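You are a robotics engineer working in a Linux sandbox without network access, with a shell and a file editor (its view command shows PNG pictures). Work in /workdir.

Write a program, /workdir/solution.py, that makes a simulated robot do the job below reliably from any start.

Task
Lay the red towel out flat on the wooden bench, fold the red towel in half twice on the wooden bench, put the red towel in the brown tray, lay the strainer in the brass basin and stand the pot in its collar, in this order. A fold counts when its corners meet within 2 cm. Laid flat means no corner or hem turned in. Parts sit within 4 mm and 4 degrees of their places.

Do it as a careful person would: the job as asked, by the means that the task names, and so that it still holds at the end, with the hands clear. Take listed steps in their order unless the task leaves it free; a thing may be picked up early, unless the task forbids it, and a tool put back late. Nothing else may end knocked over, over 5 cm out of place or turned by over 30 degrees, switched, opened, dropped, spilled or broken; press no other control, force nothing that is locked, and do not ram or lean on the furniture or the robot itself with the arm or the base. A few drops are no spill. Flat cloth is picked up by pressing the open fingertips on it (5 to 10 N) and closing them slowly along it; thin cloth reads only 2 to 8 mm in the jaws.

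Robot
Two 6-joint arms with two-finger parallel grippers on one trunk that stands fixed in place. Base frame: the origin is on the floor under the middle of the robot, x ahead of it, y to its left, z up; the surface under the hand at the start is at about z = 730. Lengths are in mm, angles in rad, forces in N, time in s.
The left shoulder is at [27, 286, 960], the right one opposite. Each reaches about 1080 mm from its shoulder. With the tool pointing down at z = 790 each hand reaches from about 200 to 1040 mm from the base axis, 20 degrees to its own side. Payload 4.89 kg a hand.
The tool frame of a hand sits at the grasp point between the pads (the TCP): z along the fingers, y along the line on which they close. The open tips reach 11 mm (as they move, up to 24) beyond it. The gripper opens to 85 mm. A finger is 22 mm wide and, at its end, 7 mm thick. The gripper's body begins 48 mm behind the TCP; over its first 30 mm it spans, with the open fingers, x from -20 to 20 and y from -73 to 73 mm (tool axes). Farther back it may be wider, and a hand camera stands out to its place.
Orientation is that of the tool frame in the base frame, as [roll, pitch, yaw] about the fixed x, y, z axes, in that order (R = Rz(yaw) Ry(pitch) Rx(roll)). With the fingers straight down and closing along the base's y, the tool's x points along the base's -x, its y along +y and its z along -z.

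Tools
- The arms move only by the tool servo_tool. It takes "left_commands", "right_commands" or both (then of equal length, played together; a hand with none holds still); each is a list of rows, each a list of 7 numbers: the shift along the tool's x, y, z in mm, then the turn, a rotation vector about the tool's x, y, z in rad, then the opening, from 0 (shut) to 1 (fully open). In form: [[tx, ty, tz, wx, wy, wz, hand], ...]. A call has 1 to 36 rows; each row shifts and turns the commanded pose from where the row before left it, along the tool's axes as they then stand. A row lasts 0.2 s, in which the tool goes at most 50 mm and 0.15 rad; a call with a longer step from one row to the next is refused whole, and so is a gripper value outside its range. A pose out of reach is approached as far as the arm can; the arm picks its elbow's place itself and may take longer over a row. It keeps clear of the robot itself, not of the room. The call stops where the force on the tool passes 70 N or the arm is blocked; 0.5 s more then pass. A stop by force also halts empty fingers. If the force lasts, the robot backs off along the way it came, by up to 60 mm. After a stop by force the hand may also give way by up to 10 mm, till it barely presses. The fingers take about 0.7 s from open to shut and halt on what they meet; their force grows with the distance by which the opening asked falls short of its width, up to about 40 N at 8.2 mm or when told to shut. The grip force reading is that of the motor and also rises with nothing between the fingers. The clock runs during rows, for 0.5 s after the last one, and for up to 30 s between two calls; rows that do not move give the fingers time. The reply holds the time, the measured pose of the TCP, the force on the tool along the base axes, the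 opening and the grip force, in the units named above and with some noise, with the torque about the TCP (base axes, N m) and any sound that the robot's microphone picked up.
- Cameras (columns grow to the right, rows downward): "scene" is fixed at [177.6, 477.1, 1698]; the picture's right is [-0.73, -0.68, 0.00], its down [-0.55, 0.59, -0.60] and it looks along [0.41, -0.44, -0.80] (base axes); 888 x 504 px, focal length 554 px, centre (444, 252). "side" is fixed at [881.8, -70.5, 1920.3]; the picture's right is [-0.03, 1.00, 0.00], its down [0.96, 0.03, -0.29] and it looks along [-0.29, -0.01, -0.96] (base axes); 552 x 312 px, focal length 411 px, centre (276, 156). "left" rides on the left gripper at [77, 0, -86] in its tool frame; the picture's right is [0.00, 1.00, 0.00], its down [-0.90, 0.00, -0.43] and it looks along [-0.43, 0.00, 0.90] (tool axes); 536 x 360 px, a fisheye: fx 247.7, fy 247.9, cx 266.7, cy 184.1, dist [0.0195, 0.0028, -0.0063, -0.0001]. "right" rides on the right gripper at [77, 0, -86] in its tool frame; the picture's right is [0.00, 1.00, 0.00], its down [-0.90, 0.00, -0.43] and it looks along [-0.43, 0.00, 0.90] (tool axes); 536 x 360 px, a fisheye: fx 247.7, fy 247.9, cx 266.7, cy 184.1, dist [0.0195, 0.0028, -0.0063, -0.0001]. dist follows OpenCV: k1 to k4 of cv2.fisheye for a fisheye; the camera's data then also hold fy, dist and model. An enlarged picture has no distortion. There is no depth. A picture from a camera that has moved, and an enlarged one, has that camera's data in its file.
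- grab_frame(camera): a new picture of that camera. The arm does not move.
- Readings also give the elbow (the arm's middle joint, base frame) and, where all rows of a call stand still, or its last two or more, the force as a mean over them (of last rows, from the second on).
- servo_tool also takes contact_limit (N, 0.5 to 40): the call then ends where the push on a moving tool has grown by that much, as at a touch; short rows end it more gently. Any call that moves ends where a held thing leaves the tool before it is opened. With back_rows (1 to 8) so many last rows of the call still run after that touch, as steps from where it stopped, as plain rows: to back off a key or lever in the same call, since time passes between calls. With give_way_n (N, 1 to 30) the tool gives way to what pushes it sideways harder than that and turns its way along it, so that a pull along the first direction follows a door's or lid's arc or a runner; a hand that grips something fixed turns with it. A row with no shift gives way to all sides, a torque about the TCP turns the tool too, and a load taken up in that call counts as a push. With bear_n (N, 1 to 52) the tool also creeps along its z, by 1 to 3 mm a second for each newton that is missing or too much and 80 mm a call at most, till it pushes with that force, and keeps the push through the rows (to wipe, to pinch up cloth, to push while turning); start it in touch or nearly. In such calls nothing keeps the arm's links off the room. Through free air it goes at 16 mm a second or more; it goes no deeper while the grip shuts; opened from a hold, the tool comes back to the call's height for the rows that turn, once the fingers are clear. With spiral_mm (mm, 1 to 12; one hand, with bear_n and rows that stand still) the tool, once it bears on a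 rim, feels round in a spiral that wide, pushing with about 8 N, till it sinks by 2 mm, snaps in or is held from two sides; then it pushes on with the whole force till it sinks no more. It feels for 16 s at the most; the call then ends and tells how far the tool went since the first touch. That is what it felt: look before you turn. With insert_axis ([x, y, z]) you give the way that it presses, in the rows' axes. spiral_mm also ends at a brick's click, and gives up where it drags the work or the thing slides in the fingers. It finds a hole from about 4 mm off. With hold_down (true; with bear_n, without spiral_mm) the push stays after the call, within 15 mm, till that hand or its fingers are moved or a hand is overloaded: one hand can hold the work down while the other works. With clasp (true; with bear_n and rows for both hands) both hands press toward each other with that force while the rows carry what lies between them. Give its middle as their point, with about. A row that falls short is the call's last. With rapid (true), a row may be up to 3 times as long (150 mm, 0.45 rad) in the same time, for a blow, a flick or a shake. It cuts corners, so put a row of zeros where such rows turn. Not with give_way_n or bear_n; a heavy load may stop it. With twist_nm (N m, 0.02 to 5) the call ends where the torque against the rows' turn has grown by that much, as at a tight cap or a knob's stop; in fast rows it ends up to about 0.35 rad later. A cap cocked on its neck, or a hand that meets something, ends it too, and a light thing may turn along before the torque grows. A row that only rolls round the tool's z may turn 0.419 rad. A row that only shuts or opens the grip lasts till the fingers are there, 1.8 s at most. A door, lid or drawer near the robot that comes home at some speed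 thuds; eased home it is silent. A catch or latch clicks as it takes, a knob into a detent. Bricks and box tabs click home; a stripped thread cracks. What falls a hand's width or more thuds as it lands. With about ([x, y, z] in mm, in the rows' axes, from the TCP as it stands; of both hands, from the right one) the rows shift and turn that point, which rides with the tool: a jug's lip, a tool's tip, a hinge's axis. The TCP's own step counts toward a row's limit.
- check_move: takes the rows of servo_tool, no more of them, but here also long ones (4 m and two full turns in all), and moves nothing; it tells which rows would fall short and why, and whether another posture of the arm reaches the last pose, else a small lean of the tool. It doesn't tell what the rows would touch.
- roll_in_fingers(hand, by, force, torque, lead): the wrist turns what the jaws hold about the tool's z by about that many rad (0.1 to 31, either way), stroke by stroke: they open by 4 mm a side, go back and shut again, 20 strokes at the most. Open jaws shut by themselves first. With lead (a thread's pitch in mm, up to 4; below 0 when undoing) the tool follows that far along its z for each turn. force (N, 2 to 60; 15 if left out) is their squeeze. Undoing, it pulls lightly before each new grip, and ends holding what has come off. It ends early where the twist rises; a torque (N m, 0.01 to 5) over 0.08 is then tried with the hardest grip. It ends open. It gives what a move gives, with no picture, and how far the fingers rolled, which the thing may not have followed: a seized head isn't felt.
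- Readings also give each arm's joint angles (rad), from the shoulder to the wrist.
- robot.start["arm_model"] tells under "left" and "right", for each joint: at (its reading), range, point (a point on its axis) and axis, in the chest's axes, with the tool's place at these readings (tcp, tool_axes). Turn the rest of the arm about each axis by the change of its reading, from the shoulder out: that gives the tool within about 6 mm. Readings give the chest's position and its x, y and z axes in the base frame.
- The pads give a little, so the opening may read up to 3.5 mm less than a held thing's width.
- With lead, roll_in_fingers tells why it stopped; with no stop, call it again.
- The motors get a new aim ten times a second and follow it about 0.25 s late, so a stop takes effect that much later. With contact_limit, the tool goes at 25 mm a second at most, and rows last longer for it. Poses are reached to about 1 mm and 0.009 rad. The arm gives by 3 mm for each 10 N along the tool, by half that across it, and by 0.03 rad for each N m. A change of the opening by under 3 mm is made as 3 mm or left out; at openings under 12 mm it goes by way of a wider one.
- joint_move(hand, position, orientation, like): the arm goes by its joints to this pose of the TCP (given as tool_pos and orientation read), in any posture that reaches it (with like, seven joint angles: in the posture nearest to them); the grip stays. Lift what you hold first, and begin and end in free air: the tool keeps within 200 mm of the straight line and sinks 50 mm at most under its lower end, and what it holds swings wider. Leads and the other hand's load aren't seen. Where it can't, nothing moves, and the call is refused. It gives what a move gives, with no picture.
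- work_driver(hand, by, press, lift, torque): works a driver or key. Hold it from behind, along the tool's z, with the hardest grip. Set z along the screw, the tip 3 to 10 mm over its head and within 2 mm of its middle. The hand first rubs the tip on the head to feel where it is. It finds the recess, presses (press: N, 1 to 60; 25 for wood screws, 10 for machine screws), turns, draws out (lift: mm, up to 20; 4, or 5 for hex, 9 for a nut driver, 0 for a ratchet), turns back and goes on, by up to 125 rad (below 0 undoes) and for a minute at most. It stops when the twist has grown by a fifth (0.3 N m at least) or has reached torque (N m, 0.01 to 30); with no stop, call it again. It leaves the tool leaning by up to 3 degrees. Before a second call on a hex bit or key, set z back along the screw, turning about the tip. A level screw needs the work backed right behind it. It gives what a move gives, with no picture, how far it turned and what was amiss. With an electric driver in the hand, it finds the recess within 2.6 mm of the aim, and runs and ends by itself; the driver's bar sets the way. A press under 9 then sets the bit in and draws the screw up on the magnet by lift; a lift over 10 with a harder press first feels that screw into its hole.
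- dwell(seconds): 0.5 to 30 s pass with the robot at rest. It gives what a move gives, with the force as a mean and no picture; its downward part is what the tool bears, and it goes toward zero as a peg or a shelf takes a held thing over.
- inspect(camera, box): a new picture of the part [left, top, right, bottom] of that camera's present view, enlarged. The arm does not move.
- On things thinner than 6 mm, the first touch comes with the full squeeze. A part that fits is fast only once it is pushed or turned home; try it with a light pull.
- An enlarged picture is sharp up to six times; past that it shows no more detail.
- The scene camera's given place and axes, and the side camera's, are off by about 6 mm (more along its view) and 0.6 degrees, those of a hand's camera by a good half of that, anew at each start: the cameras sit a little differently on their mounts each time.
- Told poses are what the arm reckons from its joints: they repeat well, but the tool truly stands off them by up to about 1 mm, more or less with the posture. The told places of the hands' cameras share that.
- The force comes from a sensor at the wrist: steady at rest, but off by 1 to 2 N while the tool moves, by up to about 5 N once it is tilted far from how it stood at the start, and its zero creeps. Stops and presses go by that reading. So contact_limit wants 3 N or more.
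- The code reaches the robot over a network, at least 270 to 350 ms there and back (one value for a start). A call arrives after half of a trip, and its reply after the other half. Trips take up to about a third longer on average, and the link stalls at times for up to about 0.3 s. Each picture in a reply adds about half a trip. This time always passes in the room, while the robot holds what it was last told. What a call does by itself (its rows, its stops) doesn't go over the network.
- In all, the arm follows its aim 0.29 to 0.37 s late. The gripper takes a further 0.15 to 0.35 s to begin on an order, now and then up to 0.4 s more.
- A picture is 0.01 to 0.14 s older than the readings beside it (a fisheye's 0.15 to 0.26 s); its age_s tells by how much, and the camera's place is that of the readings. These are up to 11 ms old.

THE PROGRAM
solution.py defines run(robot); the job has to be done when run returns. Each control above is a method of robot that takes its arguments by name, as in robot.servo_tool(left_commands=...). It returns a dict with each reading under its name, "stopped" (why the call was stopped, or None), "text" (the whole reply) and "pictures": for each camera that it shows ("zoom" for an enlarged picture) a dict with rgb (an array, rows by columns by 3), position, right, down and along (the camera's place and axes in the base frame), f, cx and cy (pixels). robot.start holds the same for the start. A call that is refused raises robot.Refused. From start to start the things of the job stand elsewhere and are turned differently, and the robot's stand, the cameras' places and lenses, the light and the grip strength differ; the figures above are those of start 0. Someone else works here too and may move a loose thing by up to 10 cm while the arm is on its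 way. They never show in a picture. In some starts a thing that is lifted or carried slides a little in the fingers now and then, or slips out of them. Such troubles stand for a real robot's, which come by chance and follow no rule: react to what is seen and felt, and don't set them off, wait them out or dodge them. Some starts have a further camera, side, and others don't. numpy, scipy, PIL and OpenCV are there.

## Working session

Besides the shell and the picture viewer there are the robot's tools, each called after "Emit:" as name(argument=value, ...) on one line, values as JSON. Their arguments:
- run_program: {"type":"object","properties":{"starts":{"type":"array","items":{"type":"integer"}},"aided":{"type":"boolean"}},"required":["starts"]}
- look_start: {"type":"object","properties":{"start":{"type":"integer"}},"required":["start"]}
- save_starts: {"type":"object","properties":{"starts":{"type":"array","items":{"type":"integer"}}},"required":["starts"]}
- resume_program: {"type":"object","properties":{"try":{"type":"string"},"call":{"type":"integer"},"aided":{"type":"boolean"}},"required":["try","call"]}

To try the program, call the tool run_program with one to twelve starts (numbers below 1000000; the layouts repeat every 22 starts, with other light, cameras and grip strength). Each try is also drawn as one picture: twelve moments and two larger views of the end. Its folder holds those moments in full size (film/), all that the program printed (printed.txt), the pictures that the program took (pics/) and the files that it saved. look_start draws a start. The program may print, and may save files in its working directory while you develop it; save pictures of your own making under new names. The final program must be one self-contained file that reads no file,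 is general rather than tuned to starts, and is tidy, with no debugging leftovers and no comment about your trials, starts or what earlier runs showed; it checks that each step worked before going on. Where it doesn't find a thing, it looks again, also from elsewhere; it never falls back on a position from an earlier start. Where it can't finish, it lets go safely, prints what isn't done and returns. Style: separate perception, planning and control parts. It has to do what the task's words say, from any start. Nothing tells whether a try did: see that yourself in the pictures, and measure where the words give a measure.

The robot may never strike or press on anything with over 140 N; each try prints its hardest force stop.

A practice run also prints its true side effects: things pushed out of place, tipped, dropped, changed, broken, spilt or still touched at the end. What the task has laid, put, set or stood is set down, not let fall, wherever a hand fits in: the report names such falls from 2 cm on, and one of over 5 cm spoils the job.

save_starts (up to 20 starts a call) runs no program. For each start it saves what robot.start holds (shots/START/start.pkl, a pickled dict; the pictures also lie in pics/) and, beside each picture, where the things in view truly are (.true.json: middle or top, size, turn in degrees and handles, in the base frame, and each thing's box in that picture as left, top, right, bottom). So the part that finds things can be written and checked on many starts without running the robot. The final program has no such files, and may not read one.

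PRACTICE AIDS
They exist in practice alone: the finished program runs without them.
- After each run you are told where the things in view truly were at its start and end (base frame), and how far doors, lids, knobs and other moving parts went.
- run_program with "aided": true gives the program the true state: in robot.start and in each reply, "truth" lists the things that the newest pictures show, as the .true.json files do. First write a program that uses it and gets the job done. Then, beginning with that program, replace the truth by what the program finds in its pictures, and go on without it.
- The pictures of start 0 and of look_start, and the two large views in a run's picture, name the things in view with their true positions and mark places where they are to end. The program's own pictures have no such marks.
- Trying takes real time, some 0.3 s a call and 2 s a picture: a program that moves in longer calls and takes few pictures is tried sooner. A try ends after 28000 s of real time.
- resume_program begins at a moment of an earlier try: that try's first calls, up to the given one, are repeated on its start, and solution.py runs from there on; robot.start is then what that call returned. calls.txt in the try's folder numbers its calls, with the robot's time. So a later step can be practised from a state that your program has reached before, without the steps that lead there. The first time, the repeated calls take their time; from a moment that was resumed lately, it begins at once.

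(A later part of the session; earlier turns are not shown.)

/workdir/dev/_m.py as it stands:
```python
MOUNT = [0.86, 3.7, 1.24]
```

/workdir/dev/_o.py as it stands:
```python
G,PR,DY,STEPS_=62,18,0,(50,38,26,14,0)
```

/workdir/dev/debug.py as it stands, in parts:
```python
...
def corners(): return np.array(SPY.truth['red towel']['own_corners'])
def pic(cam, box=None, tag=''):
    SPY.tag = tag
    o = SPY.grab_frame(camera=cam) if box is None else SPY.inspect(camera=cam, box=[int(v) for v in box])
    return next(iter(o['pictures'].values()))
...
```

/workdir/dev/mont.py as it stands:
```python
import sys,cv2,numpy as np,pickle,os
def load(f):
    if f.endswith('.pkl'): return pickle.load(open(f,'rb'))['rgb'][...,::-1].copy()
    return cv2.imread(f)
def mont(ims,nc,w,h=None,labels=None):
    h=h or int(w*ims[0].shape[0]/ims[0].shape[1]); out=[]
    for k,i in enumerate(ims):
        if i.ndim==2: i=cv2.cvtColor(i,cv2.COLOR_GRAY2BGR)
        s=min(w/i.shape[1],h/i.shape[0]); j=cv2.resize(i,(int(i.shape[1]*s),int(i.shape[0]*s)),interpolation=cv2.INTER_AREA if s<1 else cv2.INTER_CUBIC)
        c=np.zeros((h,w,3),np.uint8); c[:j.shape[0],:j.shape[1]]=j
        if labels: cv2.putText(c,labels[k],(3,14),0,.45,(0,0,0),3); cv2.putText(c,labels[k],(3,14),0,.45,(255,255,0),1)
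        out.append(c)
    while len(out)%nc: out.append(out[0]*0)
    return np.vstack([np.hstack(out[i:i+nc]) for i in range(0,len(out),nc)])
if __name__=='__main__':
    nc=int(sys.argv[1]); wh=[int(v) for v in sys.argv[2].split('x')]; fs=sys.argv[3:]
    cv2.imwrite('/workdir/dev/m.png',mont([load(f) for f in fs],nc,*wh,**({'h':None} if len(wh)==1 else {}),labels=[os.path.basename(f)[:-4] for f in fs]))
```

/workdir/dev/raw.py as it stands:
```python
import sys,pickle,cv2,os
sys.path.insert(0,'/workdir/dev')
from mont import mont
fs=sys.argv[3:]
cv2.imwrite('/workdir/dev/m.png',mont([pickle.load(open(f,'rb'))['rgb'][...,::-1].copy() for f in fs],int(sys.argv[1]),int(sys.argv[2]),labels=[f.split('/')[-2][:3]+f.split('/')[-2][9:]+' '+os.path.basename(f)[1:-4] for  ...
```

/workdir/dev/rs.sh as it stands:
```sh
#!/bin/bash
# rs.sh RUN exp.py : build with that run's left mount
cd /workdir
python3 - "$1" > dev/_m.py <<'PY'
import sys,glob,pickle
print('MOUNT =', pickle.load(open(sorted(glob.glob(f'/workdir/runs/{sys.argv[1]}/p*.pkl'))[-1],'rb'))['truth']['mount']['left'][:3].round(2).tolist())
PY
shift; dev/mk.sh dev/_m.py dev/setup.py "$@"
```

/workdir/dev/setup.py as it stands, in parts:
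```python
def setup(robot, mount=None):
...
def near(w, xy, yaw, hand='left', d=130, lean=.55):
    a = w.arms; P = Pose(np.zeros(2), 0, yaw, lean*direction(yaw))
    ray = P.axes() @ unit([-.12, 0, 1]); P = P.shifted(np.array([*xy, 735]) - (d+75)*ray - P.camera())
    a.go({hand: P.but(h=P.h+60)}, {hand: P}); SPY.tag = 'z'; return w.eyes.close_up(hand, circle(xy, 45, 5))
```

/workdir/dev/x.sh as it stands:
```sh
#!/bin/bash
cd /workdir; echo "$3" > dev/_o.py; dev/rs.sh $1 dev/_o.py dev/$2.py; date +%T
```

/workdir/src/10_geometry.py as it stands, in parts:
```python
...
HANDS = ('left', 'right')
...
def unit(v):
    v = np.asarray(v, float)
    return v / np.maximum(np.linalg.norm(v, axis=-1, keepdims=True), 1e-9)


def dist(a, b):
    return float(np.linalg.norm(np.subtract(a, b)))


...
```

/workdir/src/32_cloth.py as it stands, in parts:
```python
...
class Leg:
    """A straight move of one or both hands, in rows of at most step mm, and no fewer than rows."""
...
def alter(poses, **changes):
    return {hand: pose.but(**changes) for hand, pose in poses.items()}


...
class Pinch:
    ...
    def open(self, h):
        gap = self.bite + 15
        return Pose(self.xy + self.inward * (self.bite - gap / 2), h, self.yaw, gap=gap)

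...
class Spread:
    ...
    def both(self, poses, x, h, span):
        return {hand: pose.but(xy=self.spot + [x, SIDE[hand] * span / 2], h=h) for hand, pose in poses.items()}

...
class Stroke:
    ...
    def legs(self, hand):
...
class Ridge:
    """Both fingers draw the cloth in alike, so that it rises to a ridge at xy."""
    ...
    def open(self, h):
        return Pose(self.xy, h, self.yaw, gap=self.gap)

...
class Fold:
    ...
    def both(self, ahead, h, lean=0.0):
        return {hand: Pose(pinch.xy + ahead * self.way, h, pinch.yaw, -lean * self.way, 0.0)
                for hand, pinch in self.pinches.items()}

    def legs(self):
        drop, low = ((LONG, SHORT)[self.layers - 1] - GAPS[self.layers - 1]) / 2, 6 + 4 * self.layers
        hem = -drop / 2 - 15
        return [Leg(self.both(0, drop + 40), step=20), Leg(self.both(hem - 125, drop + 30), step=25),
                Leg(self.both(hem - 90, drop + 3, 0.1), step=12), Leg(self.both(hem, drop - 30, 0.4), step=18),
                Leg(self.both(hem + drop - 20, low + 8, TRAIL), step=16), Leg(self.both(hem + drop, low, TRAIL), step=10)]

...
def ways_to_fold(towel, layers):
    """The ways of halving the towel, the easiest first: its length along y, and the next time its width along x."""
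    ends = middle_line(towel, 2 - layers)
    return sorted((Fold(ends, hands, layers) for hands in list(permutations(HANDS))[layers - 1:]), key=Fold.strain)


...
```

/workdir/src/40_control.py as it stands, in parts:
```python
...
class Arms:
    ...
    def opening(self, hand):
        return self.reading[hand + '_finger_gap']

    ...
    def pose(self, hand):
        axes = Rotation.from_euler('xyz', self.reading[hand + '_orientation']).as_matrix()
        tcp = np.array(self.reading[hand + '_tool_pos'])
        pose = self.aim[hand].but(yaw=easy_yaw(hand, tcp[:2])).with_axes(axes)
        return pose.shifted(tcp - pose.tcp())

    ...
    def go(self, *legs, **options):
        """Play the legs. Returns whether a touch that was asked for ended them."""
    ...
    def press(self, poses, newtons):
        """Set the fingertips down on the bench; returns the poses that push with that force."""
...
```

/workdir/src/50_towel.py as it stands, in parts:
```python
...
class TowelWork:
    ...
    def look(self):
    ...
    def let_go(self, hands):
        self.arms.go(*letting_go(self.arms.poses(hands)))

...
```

View /workdir/dev/m.png

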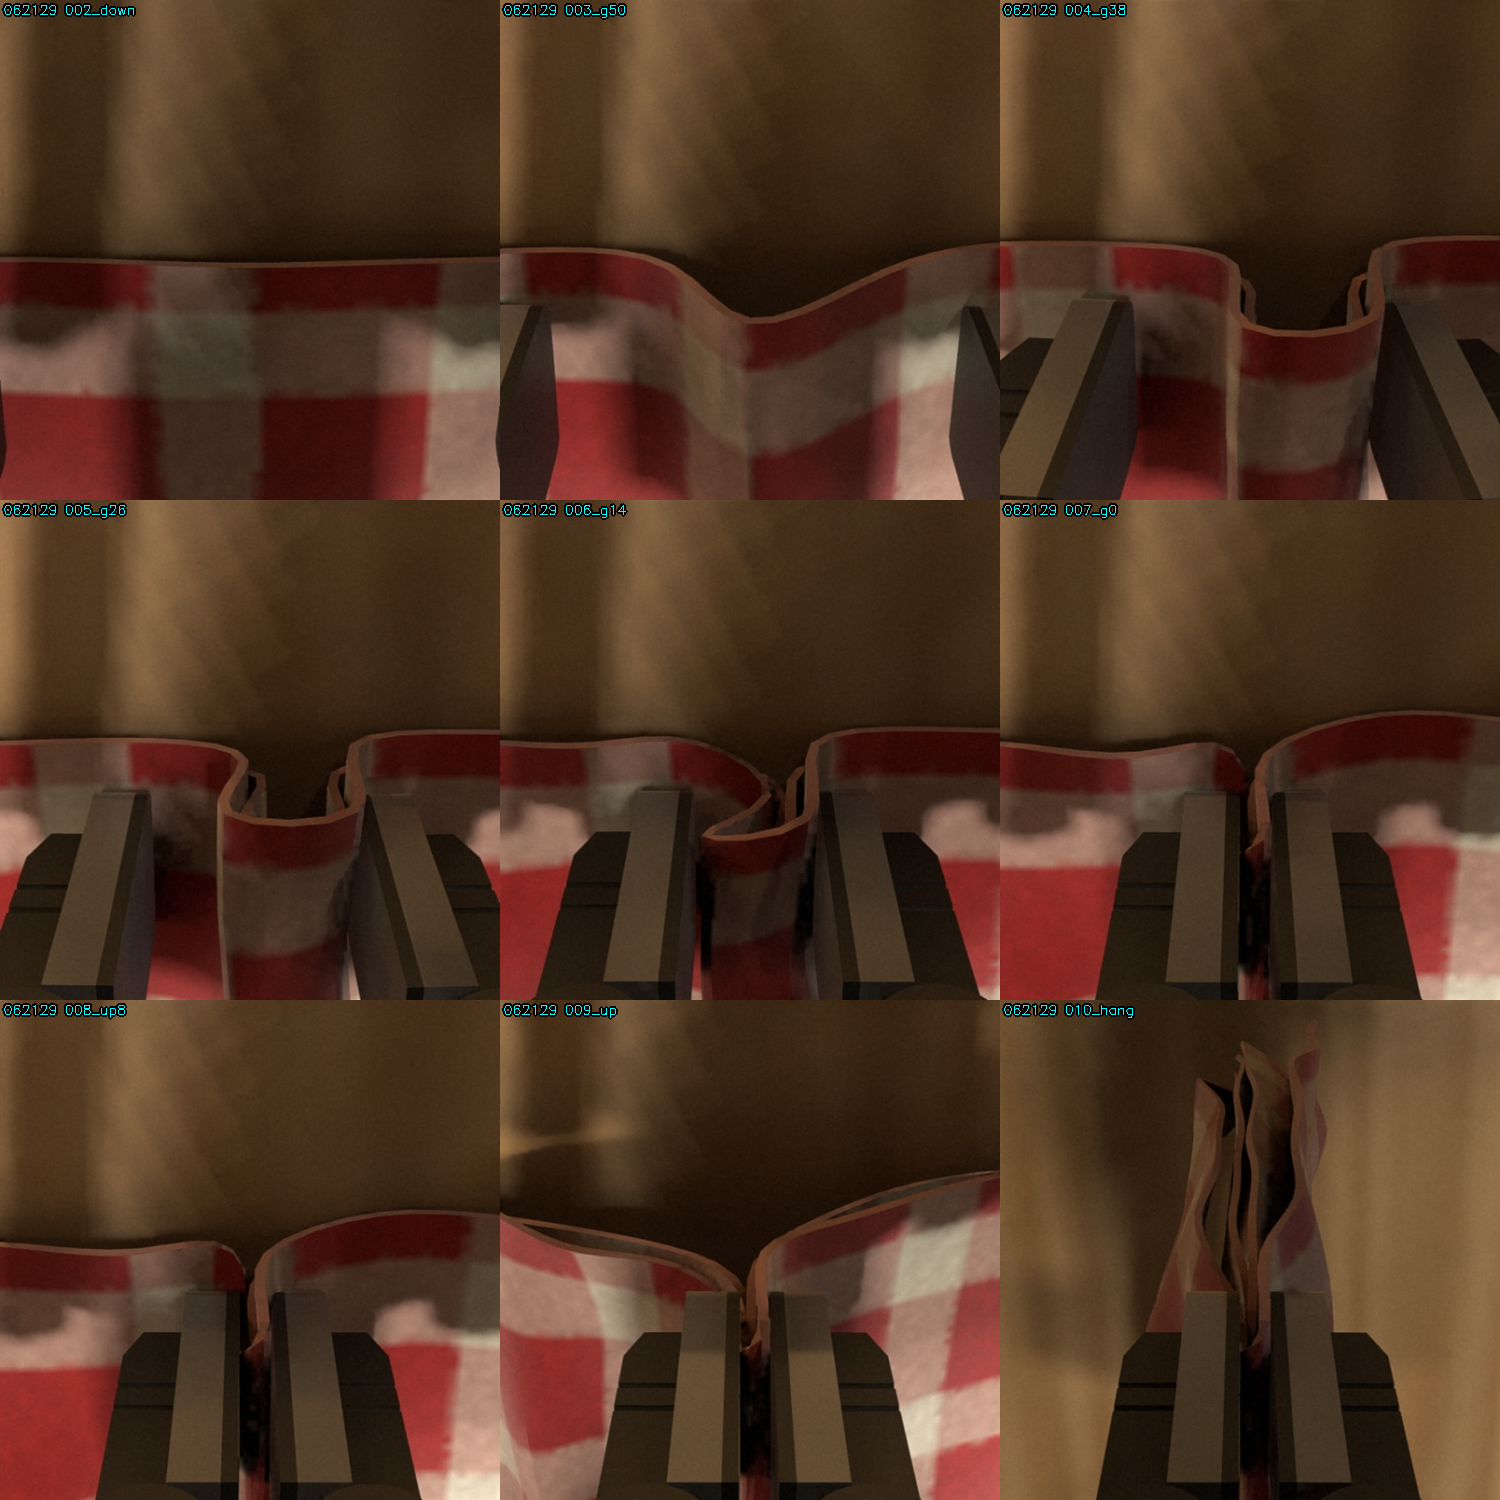

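```bash
cd /workdir && cat > dev/e41.py <<'E'
def zoom(tag): pic('right', [207, 150, 327, 240], tag)
def spread_(): K = corners(); return [(K[:, i] - (K[1, i] if i < 2 else 730)).astype(int).tolist() for i in range(3)] + [round(max(dist(a[:n], b[:n]) for a, b in combinations(K, 2))) for n in (2, 3)]
def run(robot):
    w = setup(robot, MOUNT); a = w.arms; t = w.look(); K0 = corners(); plan = ways_to_fold(t, 2)[0]
    along = unit(plan.pinches['left'].xy - plan.pinches['right'].xy)
    plan.pinches = {h: Ridge(p.xy + along * DY * (h == 'right'), p.yaw, G) for h, p in plan.pinches.items()}
    P = {h: p.open(110) for h, p in plan.pinches.items()}
    a.go(P); down = a.press(P, PR); shut = alter(down, gap=0.0)
    a.go(Leg(down, rows=2), Leg(shut, rows=ROWS), Leg(shut, rows=2), Leg(alter(shut, h=6), step=5)); zoom('shut'); out = [a.reading['time'], [a.opening(h) for h in HANDS], (corners() - K0)[:, 0].astype(int).tolist()]
    L = plan.legs(); a.go(L[0]); zoom('hang'); out.append((a.pose('right').h + 730 - corners()[:, 2]).astype(int).tolist())
    a.go(*L[1:]); w.let_go(HANDS); pic('right', None, 'laid'); print(G, PR, DY, *out, *spread_(), SPY.truth['red towel']['top_z'])
E
dev/x.sh 037_start129 e41 "G,PR,DY,ROWS=30,25,0,6"
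```

```text
09:34:01
```

Emit:
resume_program(try="055_start129", call=130, aided=true)

```text
start 129: the program ran to its end; ended at 505 s after 14 calls; force stops 0; side effects: none; picture: runs/063_start129/film.png
truly, at the start (base frame, mm): red towel middle [622.0, 61.0, 751.0], its own corners [[717.0, 0.0, 731.0], [591.0, 72.0, 732.0], [570.0, -6.0, 731.0], [693.0, 124.0, 731.0]], 21% lying open; wooden bench top [678.0, -370.0, 730.0], turned 90.0 degrees; towel tray top [391.0, -663.0, 735.0], turned -91.0 degrees; brass basin middle [657.0, -512.0, 755.0], turned 160.0 degrees; brass strainer middle [628.0, -723.0, 744.0], turned -90.0 degrees; brass water pot middle [787.0, -681.0, 783.0], turned 135.0 degrees; brown tray middle [391.0, -663.0, 741.0], turned -91.0 degrees; reed mat middle [678.0, -635.0, 732.0], turned -90.0 degrees
truly, at the end (base frame, mm): red towel middle [533.0, 53.0, 741.0], its own corners [[476.0, -68.0, 735.0], [414.0, 56.0, 731.0], [513.0, 4.0, 733.0], [488.0, -58.0, 738.0]], 31% lying open; wooden bench top [678.0, -370.0, 730.0], turned 90.0 degrees; towel tray top [391.0, -663.0, 735.0], turned -91.0 degrees; brass basin middle [657.0, -512.0, 755.0], turned 160.0 degrees; brass strainer middle [628.0, -723.0, 744.0], turned -90.0 degrees; brass water pot middle [787.0, -681.0, 783.0], turned 135.0 degrees
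30 25 0 492.0 [4.8, 2.5] [13, 11, -9, -13] [130, 158, 152, 128] [62, 0, 99, 74] [-124, 0, -52, -114] [5, 1, 3, 8] 139 139 766.0
```

```bash
cd /workdir && dev/x.sh 037_start129 e41 "G,PR,DY,ROWS=30,25,-10,6"
```

```text
09:37:27
```

Emit:
resume_program(try="055_start129", call=130, aided=true)

```text
start 129: the program ran to its end; ended at 506 s after 14 calls; force stops 0; side effects: none; picture: runs/064_start129/film.png
truly, at the start (base frame, mm): red towel middle [622.0, 61.0, 751.0], its own corners [[717.0, 0.0, 731.0], [591.0, 72.0, 732.0], [570.0, -6.0, 731.0], [693.0, 124.0, 731.0]], 21% lying open; wooden bench top [678.0, -370.0, 730.0], turned 90.0 degrees; towel tray top [391.0, -663.0, 735.0], turned -91.0 degrees; brass basin middle [657.0, -512.0, 755.0], turned 160.0 degrees; brass strainer middle [628.0, -723.0, 744.0], turned -90.0 degrees; brass water pot middle [787.0, -681.0, 783.0], turned 135.0 degrees; brown tray middle [391.0, -663.0, 741.0], turned -91.0 degrees; reed mat middle [678.0, -635.0, 732.0], turned -90.0 degrees
truly, at the end (base frame, mm): red towel middle [532.0, 57.0, 736.0], its own corners [[481.0, -69.0, 748.0], [400.0, 80.0, 731.0], [521.0, 28.0, 731.0], [483.0, -62.0, 742.0]], 35% lying open; wooden bench top [678.0, -370.0, 730.0], turned 90.0 degrees; towel tray top [391.0, -663.0, 735.0], turned -91.0 degrees; brass basin middle [657.0, -512.0, 755.0], turned 160.0 degrees; brass strainer middle [628.0, -723.0, 744.0], turned -90.0 degrees; brass water pot middle [787.0, -681.0, 783.0], turned 135.0 degrees
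30 25 -10 492.7 [4.8, 2.5] [13, 8, -7, -13] [130, 157, 150, 127] [81, 0, 121, 83] [-149, 0, -52, -142] [18, 1, 1, 12] 170 170 766.0
```

```bash
cd /workdir && dev/x.sh 037_start129 e41 "G,PR,DY,ROWS=62,28,-10,10"
```

```text
09:40:39
```

Emit:
resume_program(try="055_start129", call=130, aided=true)

```text
start 129: the program ran to its end; ended at 507 s after 14 calls; force stops 0; side effects: none; picture: runs/065_start129/film.png
truly, at the start (base frame, mm): red towel middle [622.0, 61.0, 751.0], its own corners [[717.0, 0.0, 731.0], [591.0, 72.0, 732.0], [570.0, -6.0, 731.0], [693.0, 124.0, 731.0]], 21% lying open; wooden bench top [678.0, -370.0, 730.0], turned 90.0 degrees; towel tray top [391.0, -663.0, 735.0], turned -91.0 degrees; brass basin middle [657.0, -512.0, 755.0], turned 160.0 degrees; brass strainer middle [628.0, -723.0, 744.0], turned -90.0 degrees; brass water pot middle [787.0, -681.0, 783.0], turned 135.0 degrees; brown tray middle [391.0, -663.0, 741.0], turned -91.0 degrees; reed mat middle [678.0, -635.0, 732.0], turned -90.0 degrees
truly, at the end (base frame, mm): red towel middle [562.0, 26.0, 735.0], its own corners [[494.0, -68.0, 750.0], [488.0, -67.0, 743.0], [480.0, -56.0, 734.0], [492.0, -58.0, 741.0]], 26% lying open; wooden bench top [678.0, -370.0, 730.0], turned 90.0 degrees; towel tray top [391.0, -663.0, 735.0], turned -91.0 degrees; brass basin middle [657.0, -512.0, 755.0], turned 160.0 degrees; brass strainer middle [628.0, -723.0, 744.0], turned -90.0 degrees; brass water pot middle [787.0, -681.0, 783.0], turned 135.0 degrees
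62 28 -10 494.1 [3.6, 3.6] [29, 28, -23, -25] [112, 120, 132, 126] [6, 0, -8, 4] [-1, 0, 11, 9] [20, 13, 4, 11] 18 24 757.0
```

```bash
cd /workdir && python3 dev/raw.py 3 500 runs/06[345]_start129/p00[234]*.pkl
```

```text
(no output)
```

View /workdir/dev/m.png

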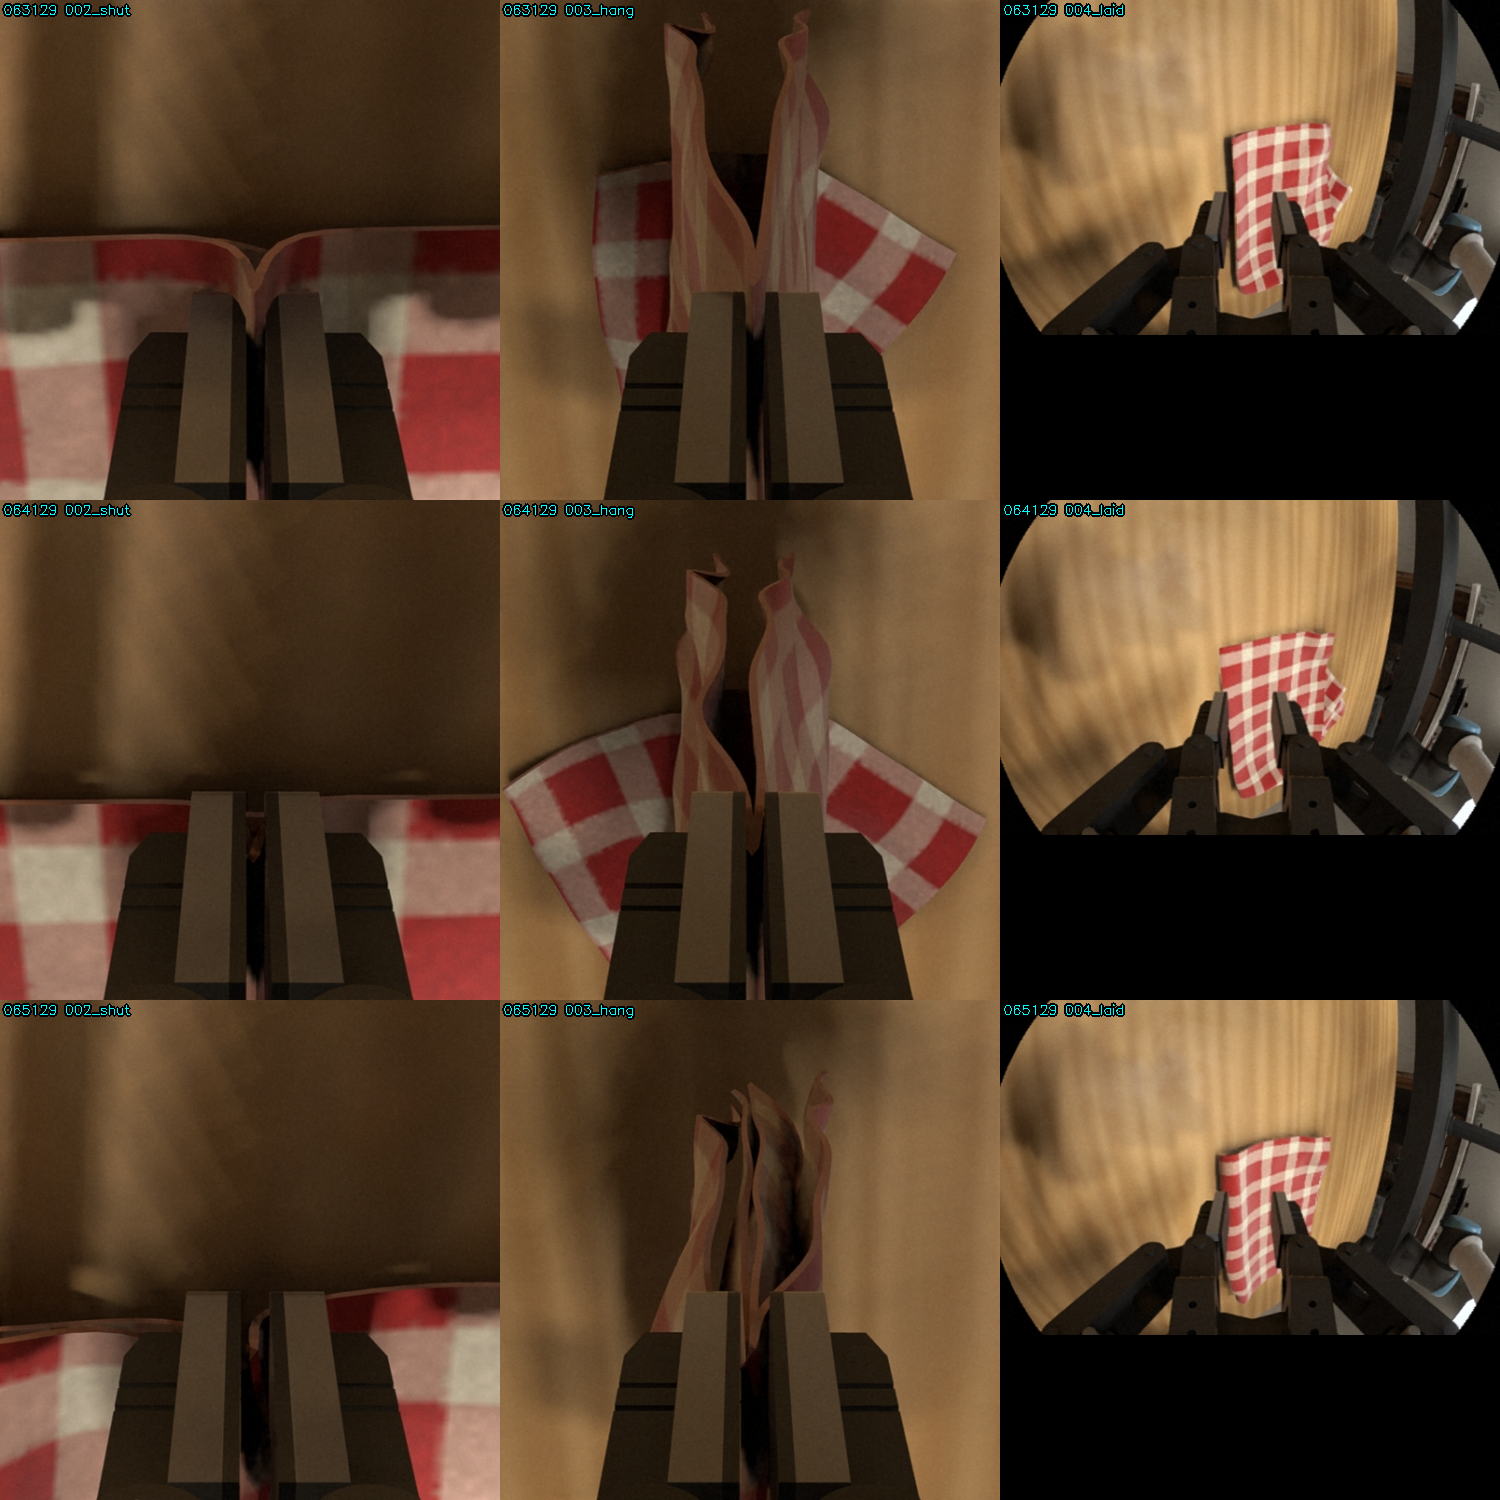

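```bash
cd /workdir && dev/x.sh 037_start129 e41 "G,PR,DY,ROWS=73,28,-8,12"
```

```text
09:44:00
```

Emit:
resume_program(try="055_start129", call=130, aided=true)

```text
start 129: the program ran to its end; ended at 510 s after 14 calls; force stops 0; side effects: none; picture: runs/066_start129/film.png
truly, at the start (base frame, mm): red towel middle [622.0, 61.0, 751.0], its own corners [[717.0, 0.0, 731.0], [591.0, 72.0, 732.0], [570.0, -6.0, 731.0], [693.0, 124.0, 731.0]], 21% lying open; wooden bench top [678.0, -370.0, 730.0], turned 90.0 degrees; towel tray top [391.0, -663.0, 735.0], turned -91.0 degrees; brass basin middle [657.0, -512.0, 755.0], turned 160.0 degrees; brass strainer middle [628.0, -723.0, 744.0], turned -90.0 degrees; brass water pot middle [787.0, -681.0, 783.0], turned 135.0 degrees; brown tray middle [391.0, -663.0, 741.0], turned -91.0 degrees; reed mat middle [678.0, -635.0, 732.0], turned -90.0 degrees
truly, at the end (base frame, mm): red towel middle [566.0, 24.0, 735.0], its own corners [[491.0, -67.0, 747.0], [489.0, -67.0, 736.0], [493.0, -64.0, 735.0], [511.0, -69.0, 741.0]], 26% lying open; wooden bench top [678.0, -370.0, 730.0], turned 90.0 degrees; towel tray top [391.0, -663.0, 735.0], turned -91.0 degrees; brass basin middle [657.0, -512.0, 755.0], turned 160.0 degrees; brass strainer middle [628.0, -723.0, 744.0], turned -90.0 degrees; brass water pot middle [787.0, -681.0, 783.0], turned 135.0 degrees
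73 28 -8 496.9 [3.6, 4.0] [31, 30, -34, -34] [113, 120, 117, 108] [2, 0, 4, 22] [0, 0, 3, -2] [17, 6, 5, 11] 22 23 754.0
```

```bash
cd /workdir && dev/x.sh 037_start129 e41 "G,PR,DY,ROWS=42,28,-8,7"
```

```text
09:46:17
```

Emit:
resume_program(try="055_start129", call=130, aided=true)

```text
start 129: the program ran to its end; ended at 508 s after 14 calls; force stops 0; side effects: none; picture: runs/067_start129/film.png
truly, at the start (base frame, mm): red towel middle [622.0, 61.0, 751.0], its own corners [[717.0, 0.0, 731.0], [591.0, 72.0, 732.0], [570.0, -6.0, 731.0], [693.0, 124.0, 731.0]], 21% lying open; wooden bench top [678.0, -370.0, 730.0], turned 90.0 degrees; towel tray top [391.0, -663.0, 735.0], turned -91.0 degrees; brass basin middle [657.0, -512.0, 755.0], turned 160.0 degrees; brass strainer middle [628.0, -723.0, 744.0], turned -90.0 degrees; brass water pot middle [787.0, -681.0, 783.0], turned 135.0 degrees; brown tray middle [391.0, -663.0, 741.0], turned -91.0 degrees; reed mat middle [678.0, -635.0, 732.0], turned -90.0 degrees
truly, at the end (base frame, mm): red towel middle [534.0, 54.0, 737.0], its own corners [[483.0, -70.0, 747.0], [408.0, 61.0, 731.0], [510.0, 21.0, 731.0], [484.0, -62.0, 742.0]], 34% lying open; wooden bench top [678.0, -370.0, 730.0], turned 90.0 degrees; towel tray top [391.0, -663.0, 735.0], turned -91.0 degrees; brass basin middle [657.0, -512.0, 755.0], turned 160.0 degrees; brass strainer middle [628.0, -723.0, 744.0], turned -90.0 degrees; brass water pot middle [787.0, -681.0, 783.0], turned 135.0 degrees
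42 28 -8 494.6 [5.1, 2.5] [17, 15, -9, -14] [130, 157, 149, 129] [75, 0, 102, 76] [-131, 0, -40, -123] [17, 1, 1, 12] 151 152 763.0
```

```bash
cd /workdir && cat >> dev/e41.py <<'E'
    a.go(w.parked); c = corners()[:, :2].mean(0)
    near(w, c, 1.5, 'right', lean=.9); near(w, c, 0.2, 'right', lean=.9); w.look()
E
dev/x.sh 037_start129 e41 "G,PR,DY,ROWS=73,28,-8,12"
```

```text
09:49:37
```

Emit:
resume_program(try="055_start129", call=130, aided=true)

```text
start 129: the program ran to its end; ended at 527 s after 21 calls; force stops 0; side effects: none; picture: runs/068_start129/film.png
truly, at the start (base frame, mm): red towel middle [622.0, 61.0, 751.0], its own corners [[717.0, 0.0, 731.0], [591.0, 72.0, 732.0], [570.0, -6.0, 731.0], [693.0, 124.0, 731.0]], 21% lying open; wooden bench top [678.0, -370.0, 730.0], turned 90.0 degrees; towel tray top [391.0, -663.0, 735.0], turned -91.0 degrees; brass basin middle [657.0, -512.0, 755.0], turned 160.0 degrees; brass strainer middle [628.0, -723.0, 744.0], turned -90.0 degrees; brass water pot middle [787.0, -681.0, 783.0], turned 135.0 degrees; brown tray middle [391.0, -663.0, 741.0], turned -91.0 degrees; reed mat middle [678.0, -635.0, 732.0], turned -90.0 degrees
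truly, at the end (base frame, mm): red towel middle [568.0, 24.0, 734.0], its own corners [[495.0, -64.0, 749.0], [488.0, -62.0, 736.0], [495.0, -62.0, 734.0], [514.0, -68.0, 738.0]], 26% lying open; wooden bench top [678.0, -370.0, 730.0], turned 90.0 degrees; towel tray top [391.0, -663.0, 735.0], turned -91.0 degrees; brass basin middle [657.0, -512.0, 755.0], turned 160.0 degrees; brass strainer middle [628.0, -723.0, 744.0], turned -90.0 degrees; brass water pot middle [787.0, -681.0, 783.0], turned 135.0 degrees; reed mat middle [678.0, -635.0, 732.0], turned -90.0 degrees; brown tray middle [391.0, -663.0, 741.0], turned -91.0 degrees
73 28 -8 493.7 [3.6, 4.4] [32, 32, -31, -32] [113, 119, 116, 109] [7, 0, 7, 26] [-2, 0, 0, -6] [19, 6, 4, 8] 27 27 750.0
```

```bash
cd /workdir && python3 dev/raw.py 3 560 runs/068_start129/p00[234567]*.pkl
```

```text
(no output)
```

View /workdir/dev/m.png

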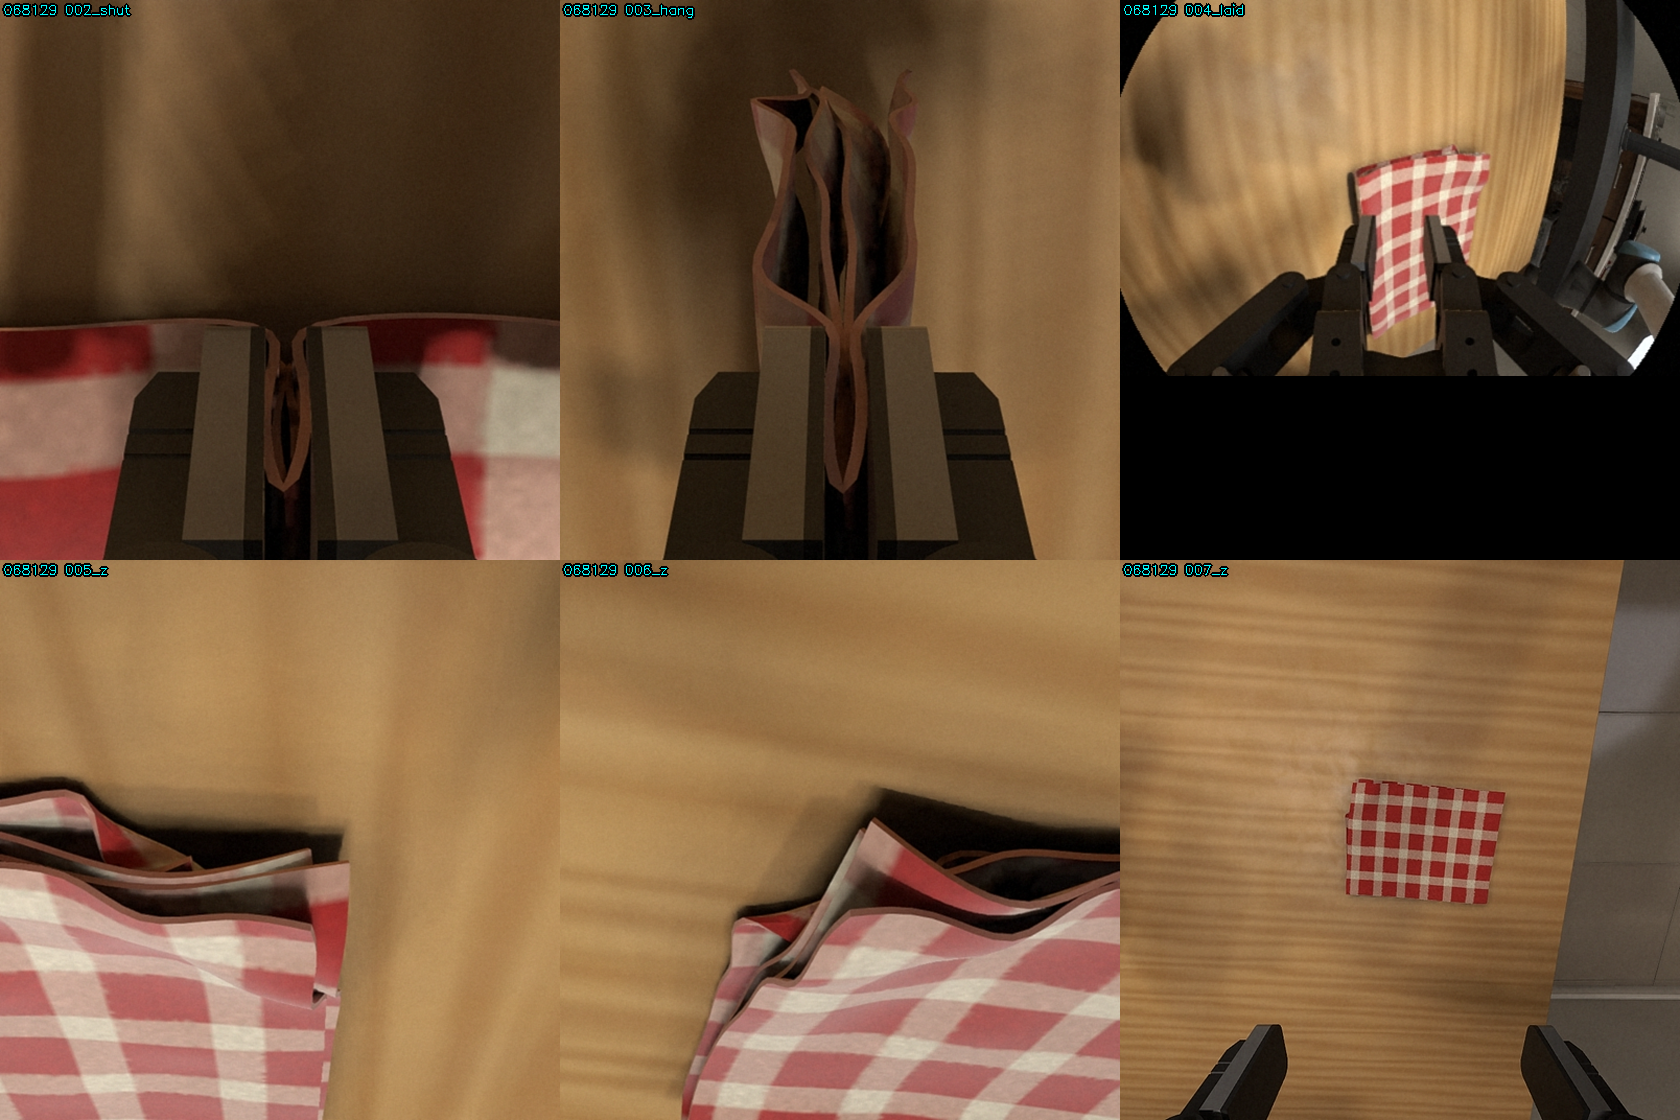

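```bash
cd /workdir && cat > dev/e42.py <<'E'
def zoom(tag): pic('right', [187, 110, 397, 250], tag)
def spread_(): K = corners(); return [(K[:, i] - (K[1, i] if i < 2 else 730)).astype(int).tolist() for i in range(3)] + [round(max(dist(a[:n], b[:n]) for a, b in combinations(K, 2))) for n in (2, 3)]
def run(robot):
    w = setup(robot, MOUNT); a = w.arms; t = w.look(); K0 = corners(); plan = ways_to_fold(t, 2)[0]
    along = unit(plan.pinches['left'].xy - plan.pinches['right'].xy)
    plan.pinches = {h: Ridge(p.xy + along * DY * (h == 'right'), p.yaw, G) for h, p in plan.pinches.items()}
    P = {h: p.open(110) for h, p in plan.pinches.items()}
    a.go(P); down = a.press(P, PR); shut = alter(down, gap=0.0)
    a.go(Leg(down, rows=2), Leg(shut, rows=ROWS), Leg(shut, rows=2), Leg(alter(shut, h=6), step=5), Leg(plan.both(0, 150), step=20))
    zoom('hang'); print((a.pose('right').h + 730 - corners()[:, 2]).astype(int).tolist())
    for part in PATH:
        a.go(*[Leg(plan.both(*p), step=14) for p in part]); zoom('h%d' % part[-1][1]); print(part[-1], corners()[1, 0], *spread_())
    w.let_go(HANDS); zoom('laid'); print('laid', corners()[1, 0], *spread_(), SPY.truth['red towel']['top_z'])
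E
dev/x.sh 037_start129 e42 "G,PR,DY,ROWS=73,28,-8,12;PATH=[[(-150,135,0),(-120,112,.1),(-90,95,.3)],[(-60,78,.5)],[(-25,60,.6)],[(10,42,.6)],[(24,26,.6)],[(32,12,.6)]]"
```

```text
09:53:36
```

Emit:
resume_program(try="055_start129", call=130, aided=true)

```text
start 129: the program ran to its end; ended at 515 s after 23 calls; force stops 0; side effects: none; picture: runs/069_start129/film.png
truly, at the start (base frame, mm): red towel middle [622.0, 61.0, 751.0], its own corners [[717.0, 0.0, 731.0], [591.0, 72.0, 732.0], [570.0, -6.0, 731.0], [693.0, 124.0, 731.0]], 21% lying open; wooden bench top [678.0, -370.0, 730.0], turned 90.0 degrees; towel tray top [391.0, -663.0, 735.0], turned -91.0 degrees; brass basin middle [657.0, -512.0, 755.0], turned 160.0 degrees; brass strainer middle [628.0, -723.0, 744.0], turned -90.0 degrees; brass water pot middle [787.0, -681.0, 783.0], turned 135.0 degrees; brown tray middle [391.0, -663.0, 741.0], turned -91.0 degrees; reed mat middle [678.0, -635.0, 732.0], turned -90.0 degrees
truly, at the end (base frame, mm): red towel middle [552.0, 27.0, 736.0], its own corners [[477.0, -64.0, 747.0], [483.0, -51.0, 731.0], [467.0, -48.0, 732.0], [498.0, -65.0, 735.0]], 26% lying open; wooden bench top [678.0, -370.0, 730.0], turned 90.0 degrees; towel tray top [391.0, -663.0, 735.0], turned -91.0 degrees; brass basin middle [657.0, -512.0, 755.0], turned 160.0 degrees; brass strainer middle [628.0, -723.0, 744.0], turned -90.0 degrees; brass water pot middle [787.0, -681.0, 783.0], turned 135.0 degrees
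[114, 118, 131, 112]
(-90, 95, 0.3) 432.0 [-22, 0, -17, 25] [-7, 0, 7, -11] [2, 1, 1, 1] 47 47
(-60, 78, 0.5) 436.0 [-18, 0, -20, 20] [-13, 0, 5, -15] [2, 1, 1, 3] 45 45
(-25, 60, 0.6) 451.0 [-15, 0, -20, 15] [-15, 0, 2, -17] [11, 1, 1, 4] 40 40
(10, 42, 0.6) 474.0 [-12, 0, -19, 16] [-15, 0, 2, -16] [12, 1, 1, 4] 39 39
(24, 26, 0.6) 481.0 [-9, 0, -17, 16] [-14, 0, 2, -15] [15, 1, 2, 4] 37 37
(32, 12, 0.6) 483.0 [-6, 0, -16, 15] [-13, 0, 3, -14] [17, 1, 2, 5] 35 35
laid 483.0 [-6, 0, -16, 15] [-13, 0, 3, -14] [17, 1, 2, 5] 35 35 761.0
```

```bash
cd /workdir && python3 dev/raw.py 3 600 $(ls runs/069_start129/p0*.pkl | tail -n +2)
```

```text
(no output)
```

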